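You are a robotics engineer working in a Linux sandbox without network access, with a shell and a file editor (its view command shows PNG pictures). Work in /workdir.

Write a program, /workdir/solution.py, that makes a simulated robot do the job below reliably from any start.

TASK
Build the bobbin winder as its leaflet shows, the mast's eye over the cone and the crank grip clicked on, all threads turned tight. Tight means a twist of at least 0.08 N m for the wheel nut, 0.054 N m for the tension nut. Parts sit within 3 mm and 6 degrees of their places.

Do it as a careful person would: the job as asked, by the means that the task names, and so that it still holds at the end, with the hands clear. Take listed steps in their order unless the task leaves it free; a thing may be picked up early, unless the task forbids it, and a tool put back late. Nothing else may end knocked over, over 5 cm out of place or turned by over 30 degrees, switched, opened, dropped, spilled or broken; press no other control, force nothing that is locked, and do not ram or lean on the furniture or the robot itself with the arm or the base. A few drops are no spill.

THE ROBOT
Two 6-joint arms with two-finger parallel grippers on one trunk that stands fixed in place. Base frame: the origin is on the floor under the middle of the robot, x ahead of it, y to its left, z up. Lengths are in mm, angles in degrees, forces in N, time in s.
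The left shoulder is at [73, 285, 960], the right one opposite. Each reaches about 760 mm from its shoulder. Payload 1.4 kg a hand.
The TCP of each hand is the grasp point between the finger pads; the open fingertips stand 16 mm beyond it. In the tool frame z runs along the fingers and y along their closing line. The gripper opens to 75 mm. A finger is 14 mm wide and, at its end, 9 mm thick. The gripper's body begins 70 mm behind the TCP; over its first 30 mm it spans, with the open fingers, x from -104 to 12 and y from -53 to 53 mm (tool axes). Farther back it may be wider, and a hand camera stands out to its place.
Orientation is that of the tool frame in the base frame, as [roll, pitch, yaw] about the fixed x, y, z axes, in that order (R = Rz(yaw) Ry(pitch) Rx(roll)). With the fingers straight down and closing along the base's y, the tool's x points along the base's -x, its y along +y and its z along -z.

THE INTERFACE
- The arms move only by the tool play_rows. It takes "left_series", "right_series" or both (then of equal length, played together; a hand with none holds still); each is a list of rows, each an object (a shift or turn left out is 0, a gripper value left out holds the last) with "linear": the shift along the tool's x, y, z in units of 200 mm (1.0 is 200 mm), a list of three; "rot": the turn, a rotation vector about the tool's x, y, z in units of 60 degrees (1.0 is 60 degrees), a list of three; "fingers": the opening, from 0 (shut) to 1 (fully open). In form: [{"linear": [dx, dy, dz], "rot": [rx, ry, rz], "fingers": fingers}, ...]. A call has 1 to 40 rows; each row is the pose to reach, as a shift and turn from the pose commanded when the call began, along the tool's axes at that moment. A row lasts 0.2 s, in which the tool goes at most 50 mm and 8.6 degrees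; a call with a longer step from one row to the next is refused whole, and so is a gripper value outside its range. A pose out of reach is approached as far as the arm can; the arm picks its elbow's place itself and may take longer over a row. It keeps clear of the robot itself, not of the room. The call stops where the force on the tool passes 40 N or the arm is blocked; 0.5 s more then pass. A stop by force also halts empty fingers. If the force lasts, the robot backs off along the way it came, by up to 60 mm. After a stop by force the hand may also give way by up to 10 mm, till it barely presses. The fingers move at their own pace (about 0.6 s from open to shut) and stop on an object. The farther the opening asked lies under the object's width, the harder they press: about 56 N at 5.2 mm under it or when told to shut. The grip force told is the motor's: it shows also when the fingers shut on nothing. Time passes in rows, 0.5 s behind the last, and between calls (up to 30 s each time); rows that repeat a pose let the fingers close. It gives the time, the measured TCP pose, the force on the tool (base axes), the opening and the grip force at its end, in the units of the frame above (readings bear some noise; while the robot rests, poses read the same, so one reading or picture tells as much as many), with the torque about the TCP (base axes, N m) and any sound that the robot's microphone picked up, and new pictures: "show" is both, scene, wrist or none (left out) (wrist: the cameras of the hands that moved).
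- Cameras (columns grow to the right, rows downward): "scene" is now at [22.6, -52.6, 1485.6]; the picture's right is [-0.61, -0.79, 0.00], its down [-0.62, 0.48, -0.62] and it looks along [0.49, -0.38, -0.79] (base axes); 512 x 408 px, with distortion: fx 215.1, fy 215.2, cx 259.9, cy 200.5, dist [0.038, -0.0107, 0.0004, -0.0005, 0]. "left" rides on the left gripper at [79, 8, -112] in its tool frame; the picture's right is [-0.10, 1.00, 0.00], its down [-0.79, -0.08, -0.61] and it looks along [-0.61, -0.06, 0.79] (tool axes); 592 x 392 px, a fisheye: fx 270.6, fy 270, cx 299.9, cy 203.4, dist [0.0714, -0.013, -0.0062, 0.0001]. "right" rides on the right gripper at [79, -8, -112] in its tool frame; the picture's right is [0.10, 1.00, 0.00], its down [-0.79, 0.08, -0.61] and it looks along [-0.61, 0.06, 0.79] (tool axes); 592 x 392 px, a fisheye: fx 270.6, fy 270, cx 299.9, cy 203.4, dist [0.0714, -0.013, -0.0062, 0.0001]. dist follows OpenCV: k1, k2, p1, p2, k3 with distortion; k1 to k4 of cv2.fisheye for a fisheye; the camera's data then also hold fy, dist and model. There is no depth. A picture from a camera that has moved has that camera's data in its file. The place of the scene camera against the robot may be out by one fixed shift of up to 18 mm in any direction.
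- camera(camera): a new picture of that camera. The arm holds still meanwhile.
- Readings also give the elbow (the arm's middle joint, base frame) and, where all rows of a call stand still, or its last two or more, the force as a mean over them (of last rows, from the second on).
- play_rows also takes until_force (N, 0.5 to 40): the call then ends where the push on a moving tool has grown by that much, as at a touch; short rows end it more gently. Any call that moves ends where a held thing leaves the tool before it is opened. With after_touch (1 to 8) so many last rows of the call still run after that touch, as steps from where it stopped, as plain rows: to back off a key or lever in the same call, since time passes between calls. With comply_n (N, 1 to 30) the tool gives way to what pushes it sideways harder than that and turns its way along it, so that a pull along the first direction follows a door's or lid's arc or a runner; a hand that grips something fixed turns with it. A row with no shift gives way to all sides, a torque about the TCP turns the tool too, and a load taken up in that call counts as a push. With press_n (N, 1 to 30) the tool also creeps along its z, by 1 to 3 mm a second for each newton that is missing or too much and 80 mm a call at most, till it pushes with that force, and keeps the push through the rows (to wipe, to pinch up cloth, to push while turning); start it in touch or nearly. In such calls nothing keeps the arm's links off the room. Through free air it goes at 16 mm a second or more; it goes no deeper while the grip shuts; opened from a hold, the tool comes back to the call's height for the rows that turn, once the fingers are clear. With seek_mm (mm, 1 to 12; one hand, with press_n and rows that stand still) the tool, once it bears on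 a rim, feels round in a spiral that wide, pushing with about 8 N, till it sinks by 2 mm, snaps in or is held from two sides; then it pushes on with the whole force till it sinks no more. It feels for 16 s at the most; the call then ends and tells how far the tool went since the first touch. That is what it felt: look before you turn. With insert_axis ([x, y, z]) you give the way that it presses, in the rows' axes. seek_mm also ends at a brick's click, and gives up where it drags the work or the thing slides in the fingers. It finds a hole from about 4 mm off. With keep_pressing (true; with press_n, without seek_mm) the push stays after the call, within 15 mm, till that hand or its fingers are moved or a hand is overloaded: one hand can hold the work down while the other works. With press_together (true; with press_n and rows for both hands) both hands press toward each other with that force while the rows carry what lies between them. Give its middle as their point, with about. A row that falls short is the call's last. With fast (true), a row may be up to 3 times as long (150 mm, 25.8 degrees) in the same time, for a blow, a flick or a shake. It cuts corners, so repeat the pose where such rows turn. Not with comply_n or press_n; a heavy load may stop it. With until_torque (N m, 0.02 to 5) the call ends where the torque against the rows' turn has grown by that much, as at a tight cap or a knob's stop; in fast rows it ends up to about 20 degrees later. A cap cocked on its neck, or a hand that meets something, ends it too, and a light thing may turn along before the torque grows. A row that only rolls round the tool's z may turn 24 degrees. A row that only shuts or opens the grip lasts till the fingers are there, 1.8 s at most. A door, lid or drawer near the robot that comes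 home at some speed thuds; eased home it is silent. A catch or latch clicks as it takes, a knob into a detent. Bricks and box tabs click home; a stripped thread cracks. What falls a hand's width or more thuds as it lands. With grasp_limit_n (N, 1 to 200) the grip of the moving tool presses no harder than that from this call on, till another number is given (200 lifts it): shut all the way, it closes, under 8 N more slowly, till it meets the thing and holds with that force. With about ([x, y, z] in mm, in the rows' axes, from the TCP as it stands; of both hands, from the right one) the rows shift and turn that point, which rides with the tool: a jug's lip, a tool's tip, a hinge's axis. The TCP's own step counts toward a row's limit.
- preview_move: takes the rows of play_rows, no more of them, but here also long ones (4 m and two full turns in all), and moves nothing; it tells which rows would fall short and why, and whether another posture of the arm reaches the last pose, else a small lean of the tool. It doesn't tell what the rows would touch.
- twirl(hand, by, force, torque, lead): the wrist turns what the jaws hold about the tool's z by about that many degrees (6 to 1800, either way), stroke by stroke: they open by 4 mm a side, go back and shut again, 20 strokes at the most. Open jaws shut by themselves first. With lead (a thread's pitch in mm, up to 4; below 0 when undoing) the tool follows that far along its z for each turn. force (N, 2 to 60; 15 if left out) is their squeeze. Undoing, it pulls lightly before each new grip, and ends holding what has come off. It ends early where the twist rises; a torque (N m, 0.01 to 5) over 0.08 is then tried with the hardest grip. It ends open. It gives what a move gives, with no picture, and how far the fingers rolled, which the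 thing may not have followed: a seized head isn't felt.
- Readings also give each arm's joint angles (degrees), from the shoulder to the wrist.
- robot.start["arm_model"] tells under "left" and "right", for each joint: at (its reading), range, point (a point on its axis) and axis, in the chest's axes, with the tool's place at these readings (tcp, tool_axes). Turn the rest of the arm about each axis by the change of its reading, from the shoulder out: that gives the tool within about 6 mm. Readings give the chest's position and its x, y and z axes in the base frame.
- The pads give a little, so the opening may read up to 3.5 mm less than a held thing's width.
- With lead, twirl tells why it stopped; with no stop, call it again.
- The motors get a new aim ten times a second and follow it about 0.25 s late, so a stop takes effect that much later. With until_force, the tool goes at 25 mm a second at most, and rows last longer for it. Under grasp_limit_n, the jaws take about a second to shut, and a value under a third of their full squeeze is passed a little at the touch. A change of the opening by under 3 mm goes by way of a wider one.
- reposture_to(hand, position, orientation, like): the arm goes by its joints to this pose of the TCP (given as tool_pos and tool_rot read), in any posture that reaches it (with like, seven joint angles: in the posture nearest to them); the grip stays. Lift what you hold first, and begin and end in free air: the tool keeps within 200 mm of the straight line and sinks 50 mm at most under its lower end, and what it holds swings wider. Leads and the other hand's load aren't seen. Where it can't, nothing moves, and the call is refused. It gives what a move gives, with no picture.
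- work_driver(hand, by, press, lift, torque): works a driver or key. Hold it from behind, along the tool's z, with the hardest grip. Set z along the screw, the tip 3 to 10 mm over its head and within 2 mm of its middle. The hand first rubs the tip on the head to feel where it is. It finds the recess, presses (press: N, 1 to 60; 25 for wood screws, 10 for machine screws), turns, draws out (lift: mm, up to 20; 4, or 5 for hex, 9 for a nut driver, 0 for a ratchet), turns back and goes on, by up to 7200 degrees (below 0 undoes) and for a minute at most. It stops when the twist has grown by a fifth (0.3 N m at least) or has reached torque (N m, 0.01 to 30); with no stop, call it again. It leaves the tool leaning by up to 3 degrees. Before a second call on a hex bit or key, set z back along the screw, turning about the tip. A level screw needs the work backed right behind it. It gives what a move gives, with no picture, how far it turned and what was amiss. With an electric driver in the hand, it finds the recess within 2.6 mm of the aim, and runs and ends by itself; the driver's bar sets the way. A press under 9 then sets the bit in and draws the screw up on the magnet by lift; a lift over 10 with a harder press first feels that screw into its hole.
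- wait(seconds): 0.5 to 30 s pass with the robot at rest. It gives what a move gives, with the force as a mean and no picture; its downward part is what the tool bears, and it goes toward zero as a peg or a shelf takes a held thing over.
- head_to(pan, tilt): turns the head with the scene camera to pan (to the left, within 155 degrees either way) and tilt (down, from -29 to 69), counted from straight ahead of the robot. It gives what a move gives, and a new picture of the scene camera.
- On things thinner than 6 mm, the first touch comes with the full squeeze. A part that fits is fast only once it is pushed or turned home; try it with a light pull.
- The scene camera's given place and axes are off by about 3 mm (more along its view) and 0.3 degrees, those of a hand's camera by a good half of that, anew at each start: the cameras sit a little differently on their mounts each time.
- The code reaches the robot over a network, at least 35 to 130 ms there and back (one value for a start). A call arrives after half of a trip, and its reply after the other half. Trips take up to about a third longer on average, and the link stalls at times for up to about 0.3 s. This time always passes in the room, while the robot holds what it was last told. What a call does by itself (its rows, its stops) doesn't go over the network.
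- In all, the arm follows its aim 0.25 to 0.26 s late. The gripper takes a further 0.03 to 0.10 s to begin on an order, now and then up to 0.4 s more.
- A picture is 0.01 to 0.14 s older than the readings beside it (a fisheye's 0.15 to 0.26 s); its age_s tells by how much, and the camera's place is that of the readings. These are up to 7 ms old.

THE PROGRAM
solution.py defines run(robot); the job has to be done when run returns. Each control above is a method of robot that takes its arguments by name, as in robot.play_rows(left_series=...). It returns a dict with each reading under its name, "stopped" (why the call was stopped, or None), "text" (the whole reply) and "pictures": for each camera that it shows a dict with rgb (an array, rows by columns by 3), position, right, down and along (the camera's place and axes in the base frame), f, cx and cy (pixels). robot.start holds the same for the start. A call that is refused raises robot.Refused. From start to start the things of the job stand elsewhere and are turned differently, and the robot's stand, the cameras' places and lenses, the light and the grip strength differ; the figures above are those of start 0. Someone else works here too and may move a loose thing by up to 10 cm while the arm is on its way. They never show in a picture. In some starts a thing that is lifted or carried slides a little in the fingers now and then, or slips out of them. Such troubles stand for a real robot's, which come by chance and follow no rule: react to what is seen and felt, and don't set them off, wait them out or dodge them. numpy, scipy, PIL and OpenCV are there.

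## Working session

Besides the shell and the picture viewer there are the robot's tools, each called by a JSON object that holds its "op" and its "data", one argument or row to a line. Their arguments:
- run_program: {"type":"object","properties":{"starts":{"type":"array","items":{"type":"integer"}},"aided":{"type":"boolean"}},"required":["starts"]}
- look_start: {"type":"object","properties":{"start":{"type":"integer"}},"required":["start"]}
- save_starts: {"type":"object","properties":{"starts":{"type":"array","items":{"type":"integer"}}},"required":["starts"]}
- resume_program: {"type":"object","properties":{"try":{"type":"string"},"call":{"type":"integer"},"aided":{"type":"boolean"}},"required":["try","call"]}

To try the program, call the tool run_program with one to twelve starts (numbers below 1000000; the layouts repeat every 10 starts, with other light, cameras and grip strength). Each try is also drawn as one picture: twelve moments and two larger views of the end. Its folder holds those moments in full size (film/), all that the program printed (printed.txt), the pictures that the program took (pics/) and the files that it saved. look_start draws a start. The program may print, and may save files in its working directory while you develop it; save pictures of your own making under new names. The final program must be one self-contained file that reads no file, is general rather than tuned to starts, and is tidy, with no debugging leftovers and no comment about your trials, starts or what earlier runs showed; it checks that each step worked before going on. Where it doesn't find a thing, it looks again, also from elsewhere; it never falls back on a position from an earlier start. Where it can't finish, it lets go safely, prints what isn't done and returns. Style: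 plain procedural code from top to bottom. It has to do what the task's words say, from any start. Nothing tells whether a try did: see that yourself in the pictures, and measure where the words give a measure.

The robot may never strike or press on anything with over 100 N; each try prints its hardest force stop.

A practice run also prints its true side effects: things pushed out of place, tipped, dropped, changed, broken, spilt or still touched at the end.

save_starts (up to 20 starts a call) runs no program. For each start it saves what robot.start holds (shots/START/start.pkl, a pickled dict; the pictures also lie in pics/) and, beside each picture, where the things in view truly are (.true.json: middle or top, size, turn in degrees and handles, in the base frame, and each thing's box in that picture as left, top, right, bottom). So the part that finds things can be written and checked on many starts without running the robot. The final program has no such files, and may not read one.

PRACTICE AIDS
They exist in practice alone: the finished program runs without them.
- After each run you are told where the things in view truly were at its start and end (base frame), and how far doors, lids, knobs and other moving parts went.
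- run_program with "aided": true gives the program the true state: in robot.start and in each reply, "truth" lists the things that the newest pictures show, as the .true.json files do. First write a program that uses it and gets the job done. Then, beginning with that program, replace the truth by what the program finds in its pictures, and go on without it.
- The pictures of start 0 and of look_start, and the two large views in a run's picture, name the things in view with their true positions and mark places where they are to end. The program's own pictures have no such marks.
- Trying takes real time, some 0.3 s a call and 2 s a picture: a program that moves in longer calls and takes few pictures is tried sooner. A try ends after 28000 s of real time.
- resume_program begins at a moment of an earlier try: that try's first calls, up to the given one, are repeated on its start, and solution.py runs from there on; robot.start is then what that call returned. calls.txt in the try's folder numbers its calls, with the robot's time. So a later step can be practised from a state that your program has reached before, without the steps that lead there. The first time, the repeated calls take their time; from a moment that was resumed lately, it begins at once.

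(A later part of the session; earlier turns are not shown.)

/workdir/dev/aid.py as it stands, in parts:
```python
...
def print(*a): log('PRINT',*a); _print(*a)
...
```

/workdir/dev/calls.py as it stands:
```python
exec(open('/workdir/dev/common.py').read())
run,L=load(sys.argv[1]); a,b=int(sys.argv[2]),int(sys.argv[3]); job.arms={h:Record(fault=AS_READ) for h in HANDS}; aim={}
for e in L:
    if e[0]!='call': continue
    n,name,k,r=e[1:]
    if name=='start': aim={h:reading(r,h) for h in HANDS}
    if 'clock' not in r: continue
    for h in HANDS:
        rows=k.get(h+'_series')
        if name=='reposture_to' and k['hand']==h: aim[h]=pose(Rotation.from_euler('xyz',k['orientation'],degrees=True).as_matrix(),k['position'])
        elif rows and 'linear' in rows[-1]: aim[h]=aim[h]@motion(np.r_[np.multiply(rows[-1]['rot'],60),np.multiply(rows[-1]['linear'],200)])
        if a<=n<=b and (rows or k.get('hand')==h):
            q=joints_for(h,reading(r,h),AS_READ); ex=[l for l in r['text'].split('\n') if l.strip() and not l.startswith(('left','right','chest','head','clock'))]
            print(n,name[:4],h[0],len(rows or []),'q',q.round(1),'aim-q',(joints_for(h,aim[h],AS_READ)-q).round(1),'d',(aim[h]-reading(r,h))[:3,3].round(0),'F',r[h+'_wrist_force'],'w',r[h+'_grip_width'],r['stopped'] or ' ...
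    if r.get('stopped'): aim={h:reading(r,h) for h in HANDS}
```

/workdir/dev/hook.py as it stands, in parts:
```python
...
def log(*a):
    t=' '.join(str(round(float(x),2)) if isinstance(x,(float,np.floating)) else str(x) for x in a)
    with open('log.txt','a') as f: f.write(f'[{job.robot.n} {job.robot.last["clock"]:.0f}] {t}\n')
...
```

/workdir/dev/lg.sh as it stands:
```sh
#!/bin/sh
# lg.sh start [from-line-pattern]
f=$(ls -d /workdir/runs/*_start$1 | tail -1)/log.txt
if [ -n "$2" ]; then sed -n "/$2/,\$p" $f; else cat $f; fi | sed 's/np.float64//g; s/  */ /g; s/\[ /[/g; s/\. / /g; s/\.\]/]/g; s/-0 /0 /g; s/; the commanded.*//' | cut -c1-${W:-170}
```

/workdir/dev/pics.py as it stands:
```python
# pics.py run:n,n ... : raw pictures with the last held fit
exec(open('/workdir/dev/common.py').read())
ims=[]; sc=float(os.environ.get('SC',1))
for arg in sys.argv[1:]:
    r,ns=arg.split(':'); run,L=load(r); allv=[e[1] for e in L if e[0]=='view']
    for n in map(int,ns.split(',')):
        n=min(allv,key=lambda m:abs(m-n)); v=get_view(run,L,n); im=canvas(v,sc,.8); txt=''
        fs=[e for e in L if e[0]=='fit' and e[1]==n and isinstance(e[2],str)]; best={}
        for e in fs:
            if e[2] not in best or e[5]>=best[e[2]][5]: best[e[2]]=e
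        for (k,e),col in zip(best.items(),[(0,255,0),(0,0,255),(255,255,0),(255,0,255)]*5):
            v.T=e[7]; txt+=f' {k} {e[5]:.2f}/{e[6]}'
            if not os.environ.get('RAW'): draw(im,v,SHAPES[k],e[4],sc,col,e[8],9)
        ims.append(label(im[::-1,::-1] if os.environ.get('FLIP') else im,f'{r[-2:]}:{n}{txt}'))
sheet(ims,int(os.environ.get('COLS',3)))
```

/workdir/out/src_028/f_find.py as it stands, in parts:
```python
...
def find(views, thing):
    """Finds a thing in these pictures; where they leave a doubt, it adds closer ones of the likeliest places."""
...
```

```bash
cd /workdir; awk '/STEP tension nut 0/,/work yaw/' runs/028_start92/log.txt | cut -c1-150; awk '/STEP mast 0/,/END/' runs/028_start92/log.txt | grep -E "STEP|PRINT|pick|see|laid|inspect|eye|seated|FIND|find|lowered" | cut -c1-150; echo; (awk '/STEP rod 0/,/RESULT rod/' runs/028_start99/log.txt;  awk '/STEP mast 0/,/END/' runs/028_start99/log.txt) | grep -E "STEP|PRINT|pick|see|laid|inspect|eye|seated|FIND|find|lowered" | cut -c1-150
```

```text
[423 819] STEP tension nut 0
[428 830]   see tension nut insp 0.68 0.78 [0.5 1.2 1. ]
[428 830]  pick tension nut right tilt 40 at [-6.  1. 19.]
[431 838]   see tension nut pick 0.7 0.76 [0.2 0.5 1.5]
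[434 843]   see tension nut pick 0.43 0.69 [ 0.7  0.8 -0.6]
[435 845] PRINT Trying the tension nut again: the fingers missed the tension nut
[443 859] STEP tension nut 1
[448 871]   see tension nut insp 0.27 0.0 [ 0.4 -9.7 -0.4]
[451 876]   see tension nut insp 0.3 0.0 [-2.3 -4.7  0.3]
[451 876]  FIND AGAIN tension nut
[454 879]  find tension nut True 1 [ 2.7 -2.2  0.   0. ]
[458 882]   takeover moved [ 0.   0.5 -0.5  0.2 -0.   0. ] 0.8
[463 889]  inspect mast False [-10.2  34.   -0.6  92. ]
[463 889]  FIND AGAIN mast
[464 892]   takeover moved [ 0.   0.1 -0.6  0.4  0.1  0. ] 3.0
[469 898]  find mast True 2 [ 8.2  1.6  3.  92. ]
[469 898]  pick mast right tilt 43 at [  5.  -5. 136.]
[472 904]   see mast pick 0.62 0.89 [-0.5 -1.8 -1.3]
[475 910]   see mast pick 0.37 0.9 [-0.4  0.2  0.2]
[480 918]  picked w 2.3 sc 0.29 slip [ 0.1 -0.1  0.1  0.7  0.5 -0.5] err [ 9.6  0.3  3.1 92. ]
[488 932]  laid mast [615. -86. 746.] err [ 5.7  1.4  0.9 92. ]
[491 937]   see tension nut insp 0.77 0.78 [-1.   1.9  0.7]
[491 937]  pick tension nut right tilt 30 at [-1.  4. 19.]
[494 946]   see tension nut pick 0.81 0.74 [-0.4 -1.8  1.2]
[497 951]   see tension nut pick 0.32 0.76 [0.3 0.3 0.5]
[500 955]  picked w 16.6 sc 0.71 slip [-0.5 -0.2 -0.   0.2  0.1 -0.1] err [ 1.6 -0.8 -2.   0. ]
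[508 969]  laid tension nut [384. -37. 740.] err [ 2.6 -1.   0.   0. ]
[513 979]   see tension nut insp 0.67 0.75 [-1.7  1.3 -0.8]
[513 979]  pick tension nut left tilt 30 at [ 0.  4. 19.]
[516 984]   see tension nut pick 0.71 0.77 [ 0.8 -0.1  0.3]
[518 987]   see tension nut pick 0.75 0.78 [-0.4  0.3  0.5]
[521 990]  picked w 15.8 sc 0.78 slip [ 0.2  0.1  0.  -0.1 -0.3  0.6] err [ 1.9 -1.1 -1.   0. ]
[521 990]  work yaw -0.0 stroke 130.0 tilt 30
[738 1395] STEP mast 0
[747 1411]  inspect mast True [ 1.6 -1.6 -1.  92. ]
[747 1411]  pick mast left tilt 46 at [  5.  -4. 111.]
[750 1420]   see mast pick 0.59 0.87 [-0.5  0.1  0.9]
[752 1424]   see mast pick 0.59 0.79 [-0.   0.7 -0.1]
[755 1429] PRINT Trying the mast again: the fingers missed the mast
[761 1437] STEP mast 1
[770 1452]  inspect mast True [ 0.3 -0.3 -1.5 92. ]
[770 1452]  pick mast left tilt 46 at [  5.  -4. 111.]
[773 1475]   see mast pick 0.61 0.87 [ 0.2 -0.4 -0.1]
[776 1480]   see mast pick 0.58 0.84 [ 0.9  0.1 -0.8]
[779 1486] PRINT Trying the mast again: the fingers missed the mast
[785 1494] STEP mast 2
[794 1510]  inspect mast True [ 0.7 -0.3 -2.7 92. ]
[794 1510]  pick mast right tilt 26 at [-15. -20. 155.]
[799 1539]   see mast pick 0.53 0.87 [-3.6  0.2 -1.5]
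[802 1545]   see mast pick 0.6 0.84 [ 0.1 -0.  -1.8]
[807 1552]  picked w 2.3 sc 0.69 slip [ 0.1  0.5 -0.8  2.3  1.9 -0.2] err [-3.8 -1.6 -1.4 92. ]
[815 1567]  laid mast [ 563. -210.  746.] err [  1.5   4.8 -14.3  92. ]
[826 1588]  inspect mast True [ 2.2 -1.6 -0.1 92. ]
[826 1588]  pick mast left tilt 46 at [  5.  -4. 111.]
[829 1594]   see mast pick 0.57 0.88 [-0.8  0.4  1.1]
[832 1600]   see mast pick 0.29 0.88 [ 0.  -0.8 -0.8]
[835 1606] PRINT Trying the mast again: the fingers missed the mast
[841 1614] STEP mast 3
[852 1635]  inspect mast True [-0.7 -3.1 -1.1 92. ]
[852 1635]  pick mast right tilt -33 at [ 4. -7. 84.]
[855 1662]   see mast pick 0.72 0.93 [-1.6  0.1  2.2]
[859 1670]   see mast pick 0.72 0.91 [ 0.1  0.7 -0.1]
[864 1678]  picked w 2.1 sc 0.78 slip [-0.8  0.6 -0.3 -0.6 -1.   0.1] err [-2.  -4.6 -2.  92. ]
[874 1696]   lowered True
[881 1705]  seated True 2 seen [0.1 0.  0.2] true [-0.4  0.1  0.6  1. ]
[881 1705]  eye False -179.64
[886 1718] STEP mast 4
[886 1718]  pick mast left tilt 32 at [-19. -15. 163.]
[889 1726]   see mast pick 0.6 0.6 [ 1.4 -0.2 -0.2]
[893 1734]   see mast pick 0.54 0.45 [ 1.3  1.2 -0.7]
[896 1738]  picked w 1.8 sc 0.62 slip [ 0.2  0.2 -0.  -0.8  0.3  0. ] err [ 1.2 -0.2  1.2  1. ]
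[908 1764]   lowered True
[915 1775]  seated True 2 seen [-0.4  0.3  0.2] true [-0.8 -0.1  0.3  2. ]
[915 1775]  eye False 89.92
[918 1781] STEP mast 5
[918 1781]  pick mast left tilt 49 at [ 7. -0. 86.]
[921 1789]   see mast pick 0.54 0.66 [1.7 0.4 0.2]
[925 1798]   see mast pick 0.69 0.64 [-0.2  0.9  0.6]
[928 1801]  picked w 2.4 sc 0.63 slip [ 0. -0. -0.  0. -0.  0.] err [-4.3 -2.2 -1.9  2. ] SLID 8.82
[972 1925]   lowered False
[1002 1995]   lowered False
[1022 2036]   lowered False
[1043 2108]   lowered True
[1053 2123]  FIND AGAIN mast
[1059 2135]  find mast True 2 [ 1.   0.8 -1.1 92. ]
[1059 2135]  seated False 3 seen [40.6 28.5  2.7] true [41.6 29.3  1.6 92. ]
[1062 2141] STEP mast 6
[1073 2162]  inspect mast True [ 1.1  3.1  2.8 92. ]
[1073 2162]  pick mast right tilt 27 at [-24.  -7. 155.]
[1076 2185]   see mast pick 0.62 0.87 [ 0.3 -0.1 -0.4]
[1079 2191]   see mast pick 0.41 0.9 [-0.5 -0.4  0.1]
[1084 2199]  picked w 2.1 sc 0.58 slip [-0.2 -0.1  0.8  3.2  1.8 -0.5] err [ 2.1  6.9  4.4 92. ]
[1092 2213]  laid mast [325. -42. 746.] err [-4.   7.8  0.7 92. ]
[1101 2227]  inspect mast True [-3.2 -2.4  0.3 92. ]
[1101 2227]  pick mast right tilt -21 at [-5.  7. 82.]
[1104 2237]   see mast pick 0.61 0.93 [ 0.9 -0.4  0.8]
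[1106 2241]   see mast pick 0.74 0.84 [ 0.1 -0.   1.6]
[1111 2248]  picked w 2.5 sc 0.72 slip [ 0.1  0.9 -2.  -1.   0.6  0.1] err [-1.6 -2.5 -1.7 92. ]
[1153 2362]   lowered True
[1160 2371]  seated True 2 seen [ 0.2  0.1 -0. ] true [ 0.5  0.2 -0.2  1. ]
[1160 2371]  eye True -2.12

[579 1159] STEP rod 0
[582 1164]   see rod insp 0.64 0.55 [-1.7 -1.5 -0.3]
[591 1174]  inspect mast True [-0.5 -0.8 -3.5 90. ]
[591 1174]  pick mast right tilt 69 at [-66. -44. 151.]
[596 1192]   see mast pick 0.43 0.42 [-0.1 -0.1  0.2]
[600 1200]   see mast pick 0.31 0.31 [-0.3  0.   0. ]
[601 1201] PRINT Trying the rod again: the fingers missed the mast
[609 1217] STEP rod 1
[612 1222]   see rod insp 0.5 0.52 [2.3 2.6 0.3]
[621 1231]  inspect mast True [ 0.3 -0.5 -2.5 92. ]
[621 1231]  pick mast right tilt 56 at [-65. -45. 154.]
[626 1248]   see mast pick 0.42 0.33 [-0.6  1.2 -0.3]
[626 1248] PRINT Trying the rod again: the mast isn't where it was
[634 1263] STEP rod 2
[637 1268]   see rod insp 0.6 0.53 [-2.1  2.  -1. ]
[637 1268]  pick rod left tilt 48 at [ 5.  2. 67.]
[640 1272]   see rod pick 0.6 0.59 [-0.4  0.5 -1. ]
[642 1276]   see rod pick 0.23 0.65 [ 0.  -0.4 -0.9]
[645 1279]  picked w 4.2 sc 0.53 slip [-0.6  0.1 -0.  -1.1 -0.9  1.3] err [ 6.6  3.  -0.6 10. ]
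[656 1302]   lowered True
[663 1311]  seated True 2 seen [-0.  -0.  -0.2] true [ 0.2 -0.7 -0.5  0. ]
[775 1486] STEP mast 0
[786 1506]  inspect mast True [ 0.5  0.1 -2.9 92. ]
[786 1506]  pick mast right tilt 56 at [-64. -44. 156.]
[789 1535]   see mast pick 0.55 0.74 [-2.7 -0.8 -0.8]
[793 1544]   see mast pick 0.41 0.73 [-0.5  0.3 -0.4]
[794 1545] PRINT Trying the mast again: the fingers missed the mast
[802 1560] STEP mast 1
[813 1579]  inspect mast True [ 7.   3.2  0.3 92. ]
[813 1579]  pick mast right tilt 57 at [-64. -44. 156.]
[816 1609]   see mast pick 0.65 0.75 [-6.6  3.3 -0.5]
[820 1617]   see mast pick 0.65 0.76 [ 0.3  0.8 -0.4]
[826 1628]  picked w 2.2 sc 0.3 slip [-0.  -0.1  0.2 -1.3 -0.5  0.7] err [ 18.6 -24.6  35.2 122. ]
[834 1643]  laid mast [ 592. -162.  746.] err [ -7.4 -24.8 -14.3  92. ]
[845 1665]  inspect mast True [ 0.4 -0.8 -0.7 92. ]
[845 1665]  pick mast left tilt 32 at [  4.  -7. 109.]
[848 1692]   see mast pick 0.64 0.88 [-0.2  0.4 -0.7]
[852 1701]   see mast pick 0.31 0.86 [-0.1 -0.4  0.2]
[857 1708]  picked w 2.3 sc 0.35 slip [ 0.3 -0.  -1.1  0.4  0.9 -0.4] err [ 1.4  1.  -0.2 92. ]
[865 1723]  laid mast [573. -52. 746.] err [-11.2   7.2 -14.3  92. ]
[874 1739]  inspect mast True [ 2.8  0.4  1.  92. ]
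[874 1739]  pick mast right tilt 33 at [ 4. -7. 84.]
[879 1767]   see mast pick 0.62 0.82 [-0.8  2.3 -1.5]
[882 1773]   see mast pick 0.34 0.84 [ 0.3  0.2 -0.9]
[887 1781]  picked w 2.1 sc 0.37 slip [ 0.4 -0.3 -0.4  0.8  0.7  0.1] err [ 1.9  1.9  1.8 92. ]
[895 1795]  laid mast [573. -52. 746.] err [ -9.8  10.  -14.3  92. ]
[906 1817]  inspect mast True [ 0.8  2.   0.1 92. ]
[906 1817]  pick mast right tilt 22 at [ 4. -7. 82.]
[911 1846]   see mast pick 0.63 0.86 [-2.1  0.4  0.4]
[915 1854]   see mast pick 0.45 0.85 [ 0.   0.  -0.4]
[920 1862]  picked w 2.1 sc 0.38 slip [ 0.3  0.2 -1.1 -0.1  0.5 -0.4] err [-0.5 -0.1  1.1 92. ]
[928 1875]  laid mast [573. -52. 746.] err [-10.5   7.9 -14.3  92. ]
[939 1899]  inspect mast True [ 0.2  0.3 -0.1 92. ]
[939 1899]  pick mast right tilt 32 at [ 4. -7. 84.]
[944 1928]   see mast pick 0.64 0.85 [-1.7  0.5  0.5]
[947 1934]   see mast pick 0.41 0.85 [-0.1  0.6  0.1]
[952 1942]  picked w 2.2 sc 0.41 slip [ 0.1 -0.6 -0.7  1.8  0.5  0.4] err [-0.5 -0.1 -0.1 93. ]
[960 1954]  laid mast [573. -52. 746.] err [-10.5   6.5 -14.3  92. ]
[960 1954] PRINT Trying the mast again: no hand can bring the mast to its place
[968 1968] STEP mast 2
[977 1985]  inspect mast True [ 1.6 -0.1 -1.8 92. ]
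[977 1985]  pick mast left tilt 33 at [  4.  -7. 109.]
[980 2008]   see mast pick 0.62 0.8 [-0.4  1.5  0.7]
[983 2014]   see mast pick 0.57 0.81 [ 0.1  0.8 -0.3]
[988 2021]  picked w 2.1 sc 0.42 slip [-0.2 -0.   0.   0.7  0.1  0.6] err [ 0.3  0.1 -3.  93. ]
[996 2035]  laid mast [ 586. -168.  746.] err [ -4.9  11.7 -14.3  92. ]
[1005 2050]  inspect mast True [ 1.3 -0.9  3.3 92. ]
[1005 2050]  pick mast left tilt 42 at [ 4. -6. 86.]
[1008 2072]   see mast pick 0.62 0.87 [ 2.4 -1.   0.4]
[1011 2078]   see mast pick 0.6 0.85 [0.2 0.1 0.5]
[1016 2086]  picked w 2.1 sc 0.34 slip [-0.3  0.1  1.   0.1 -0.3  0.1] err [ 4.   0.2  2.7 93. ]
[1024 2099]  laid mast [ 586. -168.  746.] err [  0.7   8.9 -14.3  92. ]
[1033 2112]  inspect mast True [ 1.1 -1.1 -0.  92. ]
[1033 2112]  pick mast left tilt 41 at [ 4. -6. 86.]
[1036 2135]   see mast pick 0.63 0.86 [-0.2  0.5  0.1]
[1039 2141]   see mast pick 0.53 0.86 [ 0.1  0.3 -0.4]
[1044 2149]  picked w 2.1 sc 0.26 slip [-0.5 -0.2  0.4  0.3 -0.6 -0.3] err [ 1.5 -0.7 -2.2 92. ]
[1052 2163]  laid mast [ 586. -168.  746.] err [ -2.8  12.4 -14.3  92. ]
[1061 2178]  inspect mast True [ 1.5  1.   0.5 92. ]
[1061 2178]  pick mast left tilt 42 at [ 3. -6. 86.]
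[1064 2200]   see mast pick 0.63 0.85 [ 0.1 -0.7  0.8]
[1068 2208]   see mast pick 0.34 0.88 [-0.6 -0.2 -0.3]
[1073 2216]  picked w 2.0 sc 0.41 slip [-0.5 -0.2  1.1  0.6 -0.5 -0.2] err [ 2.5 -0.3 -1.5 93. ]
[1081 2228]  laid mast [ 586. -168.  746.] err [ -2.1   8.9 -14.3  92. ]
[1090 2243]  inspect mast True [ 1.  -0.1 -1.2 92. ]
[1090 2243]  pick mast left tilt 42 at [ 3. -6. 86.]
[1093 2265]   see mast pick 0.64 0.9 [-4.   3.9  1.5]
[1097 2274]   see mast pick 0.59 0.89 [ 0.1  1.6 -0.1]
[1102 2281]  picked w 2.0 sc 0.36 slip [-0.1 -0.2 -0.   0.9  0.3 -1.9] err [-2.9 -0.2 -2.8 92. ]
[1110 2295]  laid mast [ 586. -168.  746.] err [ -5.6   9.6 -14.3  92. ]
[1110 2295] PRINT Trying the mast again: no hand can bring the mast to its place
[1116 2303] STEP mast 3
[1125 2317]  inspect mast True [ 0.6 -0.4  0.2 92. ]
[1125 2317]  pick mast left tilt 43 at [ 3. -6. 86.]
[1128 2339]   see mast pick 0.69 0.86 [ 0.   0.3 -0.4]
[1132 2347]   see mast pick 0.59 0.84 [0.4 0.8 0.5]
[1137 2355]  picked w 2.1 sc 0.32 slip [0.1 0.1 0.1 0.4 0.3 0.2] err [ 0.3  0.8 -0.8 92. ]
[1145 2368]  laid mast [515. -97. 746.] err [ -3.8   9.  -14.3  92. ]
[1154 2384]  inspect mast True [ 0.2  0.  -1.4 92. ]
[1154 2384]  pick mast right tilt -32 at [ 4. -7. 84.]
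[1159 2420]   see mast pick 0.68 0.91 [-1.  -0.9  1.4]
[1162 2426]   see mast pick 0.74 0.91 [-0.4  1.2  0.4]
[1167 2434]  picked w 2.4 sc 0.85 slip [-0.5 -0.2 -0.8 -0.1 -1.1  0.1] err [-0.6 -1.  -1.7 92. ]
[1177 2453]   lowered True
[1184 2462]  seated True 2 seen [ 0.1 -0.   0.5] true [-0.9  0.4  0.6  2. ]
[1184 2462]  eye False -179.48
[1189 2474] STEP mast 4
[1189 2474]  pick mast left tilt 36 at [-18. -16. 163.]
[1192 2482]   see mast pick 0.66 0.66 [ 0.2  0.2 -1. ]
[1196 2490]   see mast pick 0.56 0.59 [-0.   0.9  0.2]
[1199 2493]  picked w 1.9 sc 0.61 slip [-0.2 -0.4 -0.7  1.8 -0.8  0.2] err [-0.6  0.7  0.8  1. ]
[1231 2583]   lowered False
[1246 2607]   lowered True
[1258 2630]  FIND AGAIN mast
[1266 2649]  find mast True 2 [-42.8  -4.1 -32.7  72. ]
[1266 2649]  seated False 3 seen [31.1 68.7 -2.6] true [-11.7  64.6 -35.3  72. ]
[1269 2656] STEP mast 5
[1278 2673]  inspect mast True [-101.6 -111.6  -21.4   72. ]
[1278 2673]  pick mast left tilt 34 at [-23.  -9. 160.]
[1281 2707]   see mast pick 0.21 0.93 [-3.1 -3.5 -2. ]
[1281 2707] PRINT Trying the mast again: the mast isn't where it was
[1287 2715] STEP mast 6
[1296 2730]  inspect mast True [ 15.1 -19.  -37.5  72. ]
[1296 2730]  pick mast right tilt 48 at [-3. -7. 53.]
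[1301 2755]   see mast pick 0.29 0.78 [-0.3 -0.8  0.1]
[1301 2755] PRINT Trying the mast again: the mast isn't where it was
[1309 2770] STEP mast 7
[1318 2784]  inspect mast True [10.4 -2.6  1.5 72. ]
[1318 2784]  pick mast left tilt 23 at [-0.  9. 55.]
[1321 2803]   see mast pick 0.59 0.84 [-4.   3.1  0.9]
[1323 2806]   see mast pick 0.42 0.8 [ 0.2 -0.1 -0. ]
[1328 2814]  picked w 2.1 sc 0.4 slip [ 0.   0.  -0.1 -0.3  0.1  0.2] err [ 6.6 -3.3  0.9 72. ]
[1336 2831]  laid mast [297.  48. 746.] err [-1.2 -6.7  0.7 92. ]
[1347 2850]  inspect mast True [-1.8 -0.5 -0.6 92. ]
[1347 2850]  pick mast right tilt -22 at [-5.  7. 82.]
[1350 2860]   see mast pick 0.63 0.91 [ 0.2 -0.1  2.1]
[1352 2863]   see mast pick 0.74 0.88 [ 0.3 -0.8  3.8]
[1357 2871]  picked w 2.0 sc 0.83 slip [ 0.3  0.9  0.2 -0.7  1.1  0.6] err [-1.5 -0.6 -2.9 92. ]
[1376 2919]   lowered True
[1385 2936]  seated True 2 seen [0.  0.1 0.5] true [ 0.5  0.8 -0.1  1. ]
[1385 2936]  eye True 0.17
```

```bash
cd /workdir; cat > dev/mastins.py <<'E'
import re,glob,sys,numpy as np
for f in sorted(glob.glob('/workdir/runs/'+sys.argv[1]+'/log.txt')):
    txt=open(f).read(); i=txt.find('STEP mast 0')
    if i<0: continue
    cur=None; out=[]
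    for l in txt[i:].split('\n'):
        if ' pick mast' in l: pk=l.split('pick mast')[1]
        if 'picked w' in l: pw=l.split('picked')[1].split('slip')[0]
        if 'work yaw' in l: cur=dict(n=l.split()[0],pk=pk+pw,w=l.split('work')[1].replace('stroke 0.0 ',''),e=[],rub=0,res='',sc=[]); out.append(cur)
        if cur is None: continue
        m=re.search(r'(near|touch) \[(.*?)\] true \[(.*?)\].* sc (\S+) (\S+)',l)
        if m: cur['e'].append(np.array(m[3].split(),float)[:3]-np.array(m[2].split(),float)); cur['sc'].append(float(m[4])); cur['t']=cur.get('t',m[3].split()[3])
        if ' rub ' in l: cur['rub']+=1
        if 'lowered' in l: cur['res']+=l.split()[-1][0]
        if ' seated' in l: cur['res']+=' seated '+l.split('seated')[1].split()[0]
    for c in out: print(f.split('/')[-2][-2:]+c['n'],c['pk'],c['w'],'err',np.round(np.mean(c['e'][:2],0),1) if c['e'] else '',c.get('t'),'sc',np.round(np.mean(c['sc'][:2]),2),'rubs',c['rub'],c['res'])
E
python dev/mastins.py '02[78]_*' 2>/dev/null; python dev/mastins.py '025_*' 2>/dev/null
```

```text
81[726  right tilt -32 at [ 4. -7. 62.] w 2.5 sc 0.8   yaw 0.0 tilt 60 err [ 0.6 -0.3 -0.5] 1. sc 0.77 rubs 2 T seated True
82[800  right tilt -32 at [ 4. -7. 84.] w 2.0 sc 0.66   yaw 180.0 tilt 60 err [-1.1 -0.4 -1.6] 1. sc 0.74 rubs 5 T seated False
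83[853  right tilt -32 at [ 4. -7. 62.] w 2.4 sc 0.8   yaw -0.0 tilt 60 err [-1.9  3.4 -0.8] 1. sc 0.83 rubs 3 T seated True
84[714  left tilt 43 at [  2.  -6. 111.] w 2.1 sc 0.45   yaw 0.0 tilt -50 err [ 0.1 -1.3  1.5] 1. sc 0.48 rubs 6 T seated True
87[684  right tilt 43 at [ 4. -5. 64.] w 2.2 sc 0.62   yaw 90.0 tilt -50 err [3.2 1.2 0.5] 1. sc 0.38 rubs 1 T seated True
87[730  right tilt 50 at [ 3.  6. 86.] w 2.1 sc 0.6   yaw -0.0 tilt 50 err [ 1.6 -1.   0.2] 1. sc 0.57 rubs 1 T seated True
90[670  right tilt -22 at [ 4. -7. 82.] w 2.2 sc 0.66   yaw 0.0 tilt 69 err [ 2.4 -3.4  0.6] 2. sc 0.7 rubs 5 T seated True
91[682  right tilt -22 at [ 5. -7. 82.] w 2.2 sc 0.76   yaw 0.0 tilt 70 err [ 2.8 -3.2 -0.8] 1. sc 0.79 rubs 1 T seated True
92[864  right tilt -33 at [ 4. -7. 84.] w 2.1 sc 0.78   yaw 180.0 tilt 60 err [-0.6 -1.  -0.7] 1. sc 0.73 rubs 0 T seated True
92[896  left tilt 32 at [-19. -15. 163.] w 1.8 sc 0.62   yaw 90.0 tilt 31 err [-0.  -0.6  0.1] 1. sc 0.64 rubs 1 T seated True
92[928  left tilt 49 at [ 7. -0. 86.] w 2.4 sc 0.63   yaw 0.0 tilt 44 err [-2.7  6.  -2.2] 7. sc 0.62 rubs 16 FFFT seated False
92[1111  right tilt -21 at [-5.  7. 82.] w 2.5 sc 0.72   yaw 0.0 tilt 71 err [-1.4  1.6 -0.5] 0. sc 0.67 rubs 7 T seated True
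93[783  right tilt -30 at [ 4. -7. 62.] w 2.1 sc 0.78   yaw -0.0 tilt 60 err [ 0.2  0.2 -3.6] 2. sc 0.65 rubs 1 T seated True
94[815  left tilt 42 at [  2.  -6. 111.] w 2.3 sc 0.41   yaw -0.0 tilt -50 err [ 0.  -0.8  1.1] 0. sc 0.44 rubs 2 T seated True
96[1038  left tilt 43 at [ -4.   6. 111.] w 2.1 sc 0.37   yaw 180.0 tilt -50 err  None sc nan rubs 0 
96[1102  left tilt 43 at [ -4.   6. 111.] w 2.2 sc 0.34   yaw 180.0 tilt -50 err [ 2.6 -4.6  8.6] 1. sc 0.32 rubs 14 FFFFFT seated True
97[638  right tilt 43 at [ 5. -5. 64.] w 2.2 sc 0.68   yaw 90.0 tilt -50 err [-0.3  0.4 -1.1] 1. sc 0.44 rubs 0 T seated True
97[667  right tilt 49 at [ 4.  6. 86.] w 2.4 sc 0.7   yaw 0.0 tilt 50 err [ 0.7 -0.9 -1.3] 1. sc 0.76 rubs 1 T seated True
98[799  right tilt -32 at [ 4. -7. 62.] w 2.2 sc 0.8   yaw 0.0 tilt 60 err [ 2.6 -2.2 -0.3] 0. sc 0.78 rubs 1 T seated True
99[1167  right tilt -32 at [ 4. -7. 84.] w 2.4 sc 0.85   yaw 180.0 tilt 60 err [-1.2  0.6 -0.4] 1. sc 0.71 rubs 0 T seated True
99[1199  left tilt 36 at [-18. -16. 163.] w 1.9 sc 0.61   yaw 90.0 tilt 35 err [-0.4  0.   1. ] 1. sc 0.58 rubs 5 FT seated False
99[1357  right tilt -22 at [-5.  7. 82.] w 2.0 sc 0.83   yaw 0.0 tilt 71 err [-2.2  1.2  0.1] 1. sc 0.78 rubs 2 T seated True
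70[1130  right tilt -21 at [ 4. -7. 82.] w 2.3 sc 0.75   yaw -0.0 tilt 71 err [ 0.  -0.6 -0.4] 2. sc 0.74 rubs 0 T seated False
74[1163  left tilt 34 at [  3.  -7. 109.] w 1.8 sc 0.43   yaw 0.0 tilt -60 err  None sc nan rubs 0 
74[1169  left tilt 34 at [  3.  -7. 109.] w 1.8 sc 0.43   yaw -0.0 tilt -60 err  None sc nan rubs 0 
74[1208  left tilt 43 at [  3.  -6. 111.] w 2.1 sc 0.27   yaw 0.0 tilt -50 err  None sc nan rubs 0 
74[1214  left tilt 43 at [  3.  -6. 111.] w 2.1 sc 0.27   yaw -0.0 tilt -50 err  None sc nan rubs 0 
74[1254  left tilt 43 at [  3.  -6. 111.] w 2.2 sc 0.38   yaw 0.0 tilt -49 err  None sc nan rubs 0 
74[1260  left tilt 43 at [  3.  -6. 111.] w 2.2 sc 0.38   yaw 0.0 tilt -49 err  None sc nan rubs 0 
74[1293  left tilt 43 at [  3.  -6. 111.] w 2.5 sc 0.3   yaw -0.0 tilt -49 err  None sc nan rubs 0 
74[1299  left tilt 43 at [  3.  -6. 111.] w 2.5 sc 0.3   yaw -0.0 tilt -49 err  None sc nan rubs 0 
76[1144  left tilt 42 at [  4.  -6. 111.] w 2.2 sc 0.38   yaw -0.0 tilt -51 err  None sc nan rubs 0 
76[1150  left tilt 42 at [  4.  -6. 111.] w 2.2 sc 0.38   yaw 0.0 tilt -51 err  None sc nan rubs 0 
76[1189  left tilt 42 at [  3.  -6. 111.] w 2.2 sc 0.41   yaw -0.0 tilt -50 err  None sc nan rubs 0 
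76[1195  left tilt 42 at [  3.  -6. 111.] w 2.2 sc 0.41   yaw -0.0 tilt -50 err  None sc nan rubs 0 
76[1224  left tilt 42 at [  3.  -6. 111.] w 2.3 sc 0.44   yaw -0.0 tilt -50 err  None sc nan rubs 0 
76[1230  left tilt 42 at [  3.  -6. 111.] w 2.3 sc 0.44   yaw 0.0 tilt -50 err  None sc nan rubs 0 
76[1268  left tilt 42 at [  4.  -6. 111.] w 2.2 sc 0.39   yaw -0.0 tilt -50 err  None sc nan rubs 0 
76[1274  left tilt 42 at [  4.  -6. 111.] w 2.2 sc 0.39   yaw 0.0 tilt -50 err  None sc nan rubs 0 
78[1388  right tilt -32 at [ 4. -7. 84.] w 2.3 sc 0.65   yaw 0.0 tilt 60 err [-1.8  5.1 -0.6] 1. sc 0.78 rubs 4 
```

```bash
cd /workdir; cat dev/l2.sh; W=125 dev/l2.sh 99 1199 1252; echo; W=125 dev/l2.sh 92 928 945;  echo ...; W=125 dev/l2.sh 92 1022 1047
```

```text
#!/bin/sh
# l2.sh start from to
/workdir/dev/lg.sh $1 | awk -v a=$2 -v b=$3 '{n=substr($1,2)+0} n>=a && n<=b' | grep -v "CHECK\|RESULT" | sed 's/^\[\([0-9]*\) [0-9]*\]/\1/; s/ slip \[[^]]*\] sc/ sc/; s/ \]/]/g' | cut -c1-${W:-120}
1199 picked w 1.9 sc 0.61 slip [-0.2 -0.4 -0.7 1.8 -0.8 0.2] err [-0.6 0.7 0.8 1]
1199 work yaw 90.0 stroke 0.0 tilt 35
1202 near [-2.2 -0.2 17.4] true [-2.3 -0.2 18 1] sc 0.59 0.76
1204 near [-0.7 0.8 6.8] true [-1.4 0.8 8.1 1] sc 0.57 0.74
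1205 in? False [2.9 -0.6 -1.2]
1206 touch [3.2 -2.3 -0.2] true [2.3 -1.3 0.6 1] sc 0.35 0.65
1207 rub [-0.5 0.3] 2.0 [0.6 -2.7 -0.3]
1207 in? False [0.6 -2.7 -0.3]
1208 rub [-0.8 1.9] 2.7 [-0.2 -0.8 -1]
1208 in? False [-0.2 -0.8 -1]
1208 withdraw
1213 near [-2.1 -2.7 13.9] true [-2.8 1.4 14.3 2] sc 0.35 0.74
1215 in? False [2.1 0.4 -1.5]
1216 touch [0.6 2.6 -0.9] true [0.3 7.3 -0.2 2] sc 0.34 0.74
1217 rub [-0.6 -0.2] 2.2 [0.6 -2 -1.1]
1217 in? False [0.6 -2 -1.1]
1218 rub [-1 1] 2.9 [-1.3 -3.5 -1.3]
1218 in? False [-1.3 -3.5 -1.3]
1218 withdraw
1223 near [2.1 -2.4 12.8] true [2.1 4.4 13.1 4] sc 0.28 0.74
1225 in? True [12.8 1.2 -12.6]
1227 push 3 [-5.7 -6.8 -14]
1228 touch [-7 -7.9 -12.8] true [1.5 4.4 -11.3 8] sc 0.29 0.72
1229 rub [0 0] 2.0 [14.4 4.9 -27.3]
1230 push 6 [21.9 5.6 -35.4]
1231 touch [21.4 6.3 -34.8] true [28.5 19.3 -32.7 14] sc 0.27 0.7
1231 lowered False
1232 touch [20.9 6.9 -34.6] true [28.2 19.5 -32.6 14] sc 0.25 0.71
1232 withdraw
1241 near [2.8 0.6 11.9] true [12.2 9.1 13.8 10] sc 0.21 0.74
1243 in? True [16.3 4.9 -16]
1245 push 4 [10.3 6.3 -35.6]
1246 touch [8.6 6.8 -35] true [20.7 16.2 -32.1 13] sc 0.29 0.73
1246 lowered True

928 picked w 2.4 sc 0.63 slip [0 0 0 0 0 0] err [-4.3 -2.2 -1.9 2] SLID 8.82
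928 work yaw 0.0 stroke 0.0 tilt 44
931 near [0 -1.5 14.1] true [-2.6 4.2 12 7] sc 0.63 0.65 SLID 8.82
933 near [-0.7 -0.5 7.5] true [-3.4 5.8 5.1 7] sc 0.62 0.66 SLID 8.82
934 in? False [2.3 0.7 -1.8]
935 touch [1.8 -1.2 -1.3] true [-1.8 6 -3.7 7] sc 0.64 0.64 SLID 8.82
936 rub [-0.2 0.4] 2.0 [2.1 -2.3 -1.1]
936 in? False [2.1 -2.3 -1.1]
937 rub [-1.4 1.7] 2.7 [-1.2 1 -0.6]
937 in? False [-1.2 1 -0.6]
937 withdraw
942 near [-0.9 0.3 15.3] true [-7.3 10.5 12 7] sc 0.57 0.68 SLID 8.82
944 in? False [1.7 1.4 -1.7]
945 touch [1 1.5 -0.7] true [-5.3 11.6 -3.8 7] sc 0.61 0.65 SLID 8.82
...
1022 touch [-5.1 -0.2 -2.6] true [-13.1 9.3 -6.1 9] sc 0.59 0.6 SLID 8.82
1022 lowered False
1023 touch [-5.4 -0.2 -3] true [-13 9.2 -6.1 9] sc 0.6 0.6 SLID 8.82
1024 rub [1 0.6] 2.8 [-1.2 -2.6 -1.4]
1024 in? False [-1.2 -2.6 -1.4]
1025 rub [1.7 2.2] 3.5 [13.3 5.1 -11.3]
1025 in? True [13.3 5.1 -11.3]
1027 push 3 [5.1 5.3 -12.1]
1028 touch [5.4 4.6 -10.1] true [-1.8 13 -16.1 11] sc 0.56 0.61 SLID 8.82
1029 rub [0 0] 2.0 [4.7 2.9 -9.8]
1031 push 5 [4.4 3.7 -10.9]
1032 touch [4 4.1 -11.5] true [-1.7 9.8 -16.5 11] sc 0.58 0.62 SLID 8.82
1033 rub [1.5 1.5] 2.5 [4.2 1.3 -10.8]
1035 push 7 [4.6 2 -11.9]
1036 touch [4.1 2.3 -11.1] true [-1.6 8.2 -16.5 12] sc 0.61 0.62 SLID 8.82
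1037 rub [0 0] 3.0 [2 1.3 -10.3]
1039 push 9 [2.8 1.4 -12.2]
1040 touch [-1.6 2.2 -14.7] true [-2.4 4.8 -17.8 13] sc 0.48 0.51 SLID 8.82
1042 push 9 [-1.6 1.2 -14.7]
1043 touch [-1.6 1.2 -14.7] true [-1.8 3.7 -17.9 13] sc 0.51 0.46 SLID 8.82
1043 lowered True
```

```bash
cd /workdir; python dev/calls.py 028_start92 432 436 | cut -c1-170; SC=1 COLS=3 python dev/pics.py 028_start92:428,431,434,448,928,752
```

```text
432 play r 14 q [ 8.1 65.9 60.1 15.5 17.4 24.9] aim-q [ 0.2  0.5 -0.   0.   0.1  0.1] d [-2.  2. -6.] F [0.3, 0.9, -0.1] w 32.1  
433 play r 9 q [ 8.2 66.  60.1 15.6 17.1 24.7] aim-q [ 0.1  0.4  0.3 -0.4  0.4  0.2] d [-2.  2. -5.] F [-1.2, -0.4, 1.0] w 32.1  
435 play r 2 q [ 8.2 66.  60.2 15.  17.7 24.9] aim-q [ 0.1  0.5  0.1  0.3 -0.2  0. ] d [-3.  0. -6.] F [0.3, 0.4, 0.7] w 0.0  
436 play r 2 q [ 8.1 65.9 60.  15.1 17.8 24.9] aim-q [ 0.   0.1  0.1 -0.2 -0.1 -0. ] d [-0.  0. -1.] F [0.0, 0.7, 0.0] w 0.0  
```

```bash
cd /workdir; ls; wc -l src/*; ls runs | tail -15
```

```text
__pycache__
dev
out
pics
runs
shots
solution.py
src
start0
    97 src/a_geometry.py
    81 src/b_kit.py
   432 src/c_arm.py
   338 src/d_see.py
   250 src/e_room.py
   294 src/f_find.py
   203 src/g_plan.py
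   680 src/h_handle.py
  2375 total
027_start85
027_start86
027_start87
027_start88
027_start89
028_start90
028_start91
028_start92
028_start93
028_start94
028_start95
028_start96
028_start97
028_start98
028_start99
```

```bash
cd /workdir; cat src/a_geometry.py src/b_kit.py
```

```text
"""Builds the bobbin winder in the order of its leaflet.

The head camera finds the bench and the winder's base. The hand cameras find the parts by fitting
their outlines, and the same fits calibrate the soft arms. Lengths are in mm; poses are 4 x 4
matrices in the robot's base frame.
"""
from types import SimpleNamespace as Record

import cv2
import numpy as np
from numpy.linalg import inv, norm
from scipy.spatial.transform import Rotation

HANDS = ("left", "right")
TABLE = 740.0
UP = np.array([0.0, 0.0, 1.0])

job = Record()      # all that is known about the robot, the room and the parts during a run


# ------------------------------------------------------------------ geometry

def unit(v):
    return v / np.maximum(norm(v, axis=-1, keepdims=True), 1e-9)


def pose(rotation=np.eye(3), place=(0, 0, 0)):
    rotation, place = np.asarray(rotation, float), np.asarray(place, float)
    T = np.zeros(np.broadcast_shapes(rotation.shape[:-2], place.shape[:-1]) + (4, 4))
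    T[..., :3, :3], T[..., :3, 3], T[..., 3, 3] = rotation, place, 1
    return T


def shift(x, y, z):
    return pose(place=np.stack(np.broadcast_arrays(x, y, z), -1))


def turn(axis, degrees):
    """The pose of a turn about the x, y or z axis."""
    angle = np.radians(degrees)
    i, j = {"x": (1, 2), "y": (2, 0), "z": (0, 1)}[axis]
    T = np.tile(np.eye(4), np.shape(angle) + (1, 1))
    T[..., i, i] = T[..., j, j] = np.cos(angle)
    T[..., j, i], T[..., i, j] = np.sin(angle), -np.sin(angle)
    return T


def motion(step):
    """The pose of six numbers: a rotation vector in degrees and a shift."""
    step = np.asarray(step, float)
    return pose(Rotation.from_rotvec(step[..., :3], degrees=True).as_matrix(), step[..., 3:])


def step_of(T):
    """The six numbers of a pose; the inverse of motion."""
    return np.concatenate([Rotation.from_matrix(T[..., :3, :3]).as_rotvec(degrees=True), T[..., :3, 3]], -1)


def apply(T, points):
    return np.asarray(points, float) @ np.swapaxes(T[..., :3, :3], -1, -2) + (
        T[..., None, :3, 3] if T.ndim > 2 else T[:3, 3])


def heading(v):
    return np.degrees(np.arctan2(v[..., 1], v[..., 0]))


def lean(T):
    """The angle between a pose's z axis and the vertical."""
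    return np.degrees(np.arccos(np.clip(T[..., 2, 2], -1, 1)))


def wrap(degrees):
    return (degrees + 180) % 360 - 180


def aligned(a, b):
    """The shortest turn that takes direction a to direction b."""
    axis = np.cross(unit(a), unit(b))
    return motion(np.r_[unit(axis) * np.degrees(np.arctan2(norm(axis), unit(a) @ unit(b))), 0, 0, 0])


def solid(profile, bore=0.0, at=np.eye(4), half=(0, 0), shows=True):
    """A turned body from (radius, height) pairs; with half, a slab with corners of that radius."""
    profile = np.array(profile, float)
    return Record(r=profile[:, 0], z=profile[:, 1], bore=bore, T=at, half=np.array(half, float), shows=shows)


def box(low, high):
    middle, half = np.add(low, high) / 2, np.subtract(high, low) / 2
    return solid([(0.1, low[2]), (0.1, high[2])], at=shift(middle[0], middle[1], 0), half=half[:2])


def bar(start, end, radius):
    along = np.subtract(end, start, dtype=float)
    return solid([(radius, 0), (radius, norm(along))], at=shift(*start) @ aligned(UP, along))


# ------------------------------------------------------------------ the kit

# Places on the winder's base, in its own frame.
PLATE = 20.0
AXLE, PIN, POST, HOLE, SOCKET = (52.0, 0.0), (108.2, 0.0), (-25.0, -25.0), (-95.0, -5.0), (-40.0, 33.0)
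AXLE_TOP, PIN_TOP, POST_TOP, COLLAR_TOP, SOCKET_TOP = 57.0, 33.0, 64.2, 31.8, 30.0
CRANK, CRANK_TOP = (32.0, 0.0), 23.1       # the crank pin, on the wheel
MAST_FOOT, MAST_TOP, MAST_EYE = 44.0, 155.5, np.subtract(HOLE, SOCKET)
STAND = 13.0        # the height of the board's stands


def ring(radius, height, bore):
    return [solid([(radius, 0.7), (radius, height)], bore)]


SHAPES = {
    "base": [solid([(12.4, 2.4), (12.4, PLATE)], half=(117.6, 37.6)),
             solid([(4.65, PLATE - 0.02), (4.65, PLATE + 0.02)], 4.6, shift(*HOLE, 0)),
             solid([(8, PLATE), (8, COLLAR_TOP), (2.8, COLLAR_TOP), (2.8, POST_TOP - 0.6), (2.2, POST_TOP)], at=shift(*POST, 0)),
             solid([(4, PLATE), (4, 51), (3, 51), (3, AXLE_TOP - 0.6), (2.4, AXLE_TOP)], at=shift(*AXLE, 0)),
             solid([(2.9, PLATE), (2.9, PIN_TOP)], at=shift(*PIN, 0)),
             solid([(2, PLATE), (2, SOCKET_TOP)], at=shift(*SOCKET, 0), half=(6.7, 6.7)),
             solid([(0.2, SOCKET_TOP - 0.02), (0.2, SOCKET_TOP + 0.02)], 0.1, shift(*SOCKET, 0), half=(4.4, 4.4))],
    "board": [solid([(0.1, 0.5), (0.1, 6)], half=(90, 25))] + [box((x - 6, -6, 6), (x + 6, 6, STAND)) for x in (-60, 0, 60)],
    "block": [solid([(0.1, 0.5), (0.1, 22)], half=(46, 22))],
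    "washer": ring(10.7, 5, 4.5),
    "wheel": [solid([(41.7, 1), (41.7, 9.9), (12.9, 9.9), (12.9, 26)], 4.2),
              solid([(2.45, 9.9), (2.45, CRANK_TOP)], at=shift(*CRANK, 0))],
    "wheel nut": ring(10.9, 11, 3.3),
    "crank grip": [solid([(5.9, 0.4), (5.9, 12), (8.3, 21.9), (8.4, 29.8), (4.9, 34)])],
    "spindle": [solid([(12.5, 0), (12.5, 2.5), (8.9, 2.5), (8.9, 22.4), (2.7, 22.4), (2.7, 37)])],
    "tyre": ring(13.5, 9, 9.5),
    "bobbin": [solid([(10.1, 0.7), (10.1, 1.4), (4.5, 1.4), (4.5, 11.3), (10.1, 11.3), (10.1, 12)], 3.1)],
    "disc": [solid([(6, 0), (13.2, 2.8), (13.2, 3.7), (6, 5)], 3.1)],
    "spring": ring(5.4, 16, 4.0),
    "tension nut": ring(8.7, 10, 3.5),
    "rod": [solid([(4.4, 0), (4.4, 13), (3, 13), (3, 85)])],
    "seat": [solid([(22.9, 0.6), (22.9, 3.1), (11.3, 3.1), (9.5, 28)], 3.2)],
    "cone": [solid([(20.1, 0), (18.3, 5.5), (17.45, 30), (15.2, 60), (13.5, 83.7), (12.35, 86.2), (12.35, 95)], 8.2)],
    "mast": [box((-4, -4, 0), (4, 4, MAST_FOOT)), bar((0, 0, MAST_FOOT), (0, 0, MAST_TOP), 2),
             bar((0, 0, MAST_TOP), (*0.9 * MAST_EYE, MAST_TOP), 2), solid([(7, -1.6), (7, 1.6)], 3.8, shift(*MAST_EYE, MAST_TOP))],
}

# The cone's orange thread, and the white collar that hides some of it.
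WINDING = [solid([(18.2, 5.85), (17.35, 30), (15, 60), (13.3, 83.7), (12.25, 86.2)]), solid([(12.25, 86), (12.25, 95)], shows=False)]

# Colours, as logarithms: how much lighter (0 for any lightness), redder and yellower than the table.
WOOD, BRASS, STEEL, BLACK = (0, 0.29, 0.37), (0, 0.25, 0.84), (0.25, 0, 0), (-0.65, 0, 0)
LOOKS = {"board": WOOD, "block": WOOD, "washer": BRASS, "wheel": (0, 1.02, 0.07), "wheel nut": BLACK, "crank grip": WOOD,
         "spindle": STEEL, "tyre": BLACK, "bobbin": (0, -0.26, -0.12), "disc": (0.4, 0.02, 0.01), "spring": STEEL,
         "tension nut": BRASS, "rod": (0, 0.05, 0.03), "seat": (0.4, 0.01, 0.05), "cone": (0, 0.62, 0.81), "mast": (0, 0, 0)}


WEIGHTS = {"wheel": 0.6, "spindle": 0.5, "mast": 0.35, "rod": 0.2, "cone": 0.25}      # N; the other parts weigh little


def placed(shape, T):
    return [Record(**{**vars(s), "T": T @ s.T}) for s in shape]


def step(kind, host, at, mouth, rest, top=None, twist=0.0):
    """A step of the leaflet: on its host, the part enters at the height mouth and comes to rest; top is the host's highest point there."""
    return Record(kind=kind, host=host, at=at, mouth=mouth, rest=rest, top=top or mouth, twist=twist)


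STEPS = [step("washer", "base", AXLE, AXLE_TOP, PLATE),
         step("wheel", "base", AXLE, AXLE_TOP, 25.0),
         step("wheel nut", "base", AXLE, AXLE_TOP, 51.0, twist=0.08),
         step("crank grip", "wheel", CRANK, CRANK_TOP, 10.0),
         step("spindle", "base", PIN, PIN_TOP, PLATE),
         step("tyre", "spindle", (0, 0), 22.4, 4.0, top=37.0),
         step("bobbin", "spindle", (0, 0), 37.0, 22.4),
         step("disc", "base", POST, POST_TOP, 32.0),
         step("disc", "base", POST, POST_TOP, 37.0),
         step("spring", "base", POST, POST_TOP, 42.0),
         step("tension nut", "base", POST, POST_TOP, 58.0, twist=0.054),
         step("rod", "base", HOLE, PLATE, 6.0),
         step("seat", "rod", (0, 0), 85.0, 14.0),
         step("cone", "rod", (0, 0), 85.0, 18.0),
         step("mast", "base", SOCKET, SOCKET_TOP, 6.0)]
```

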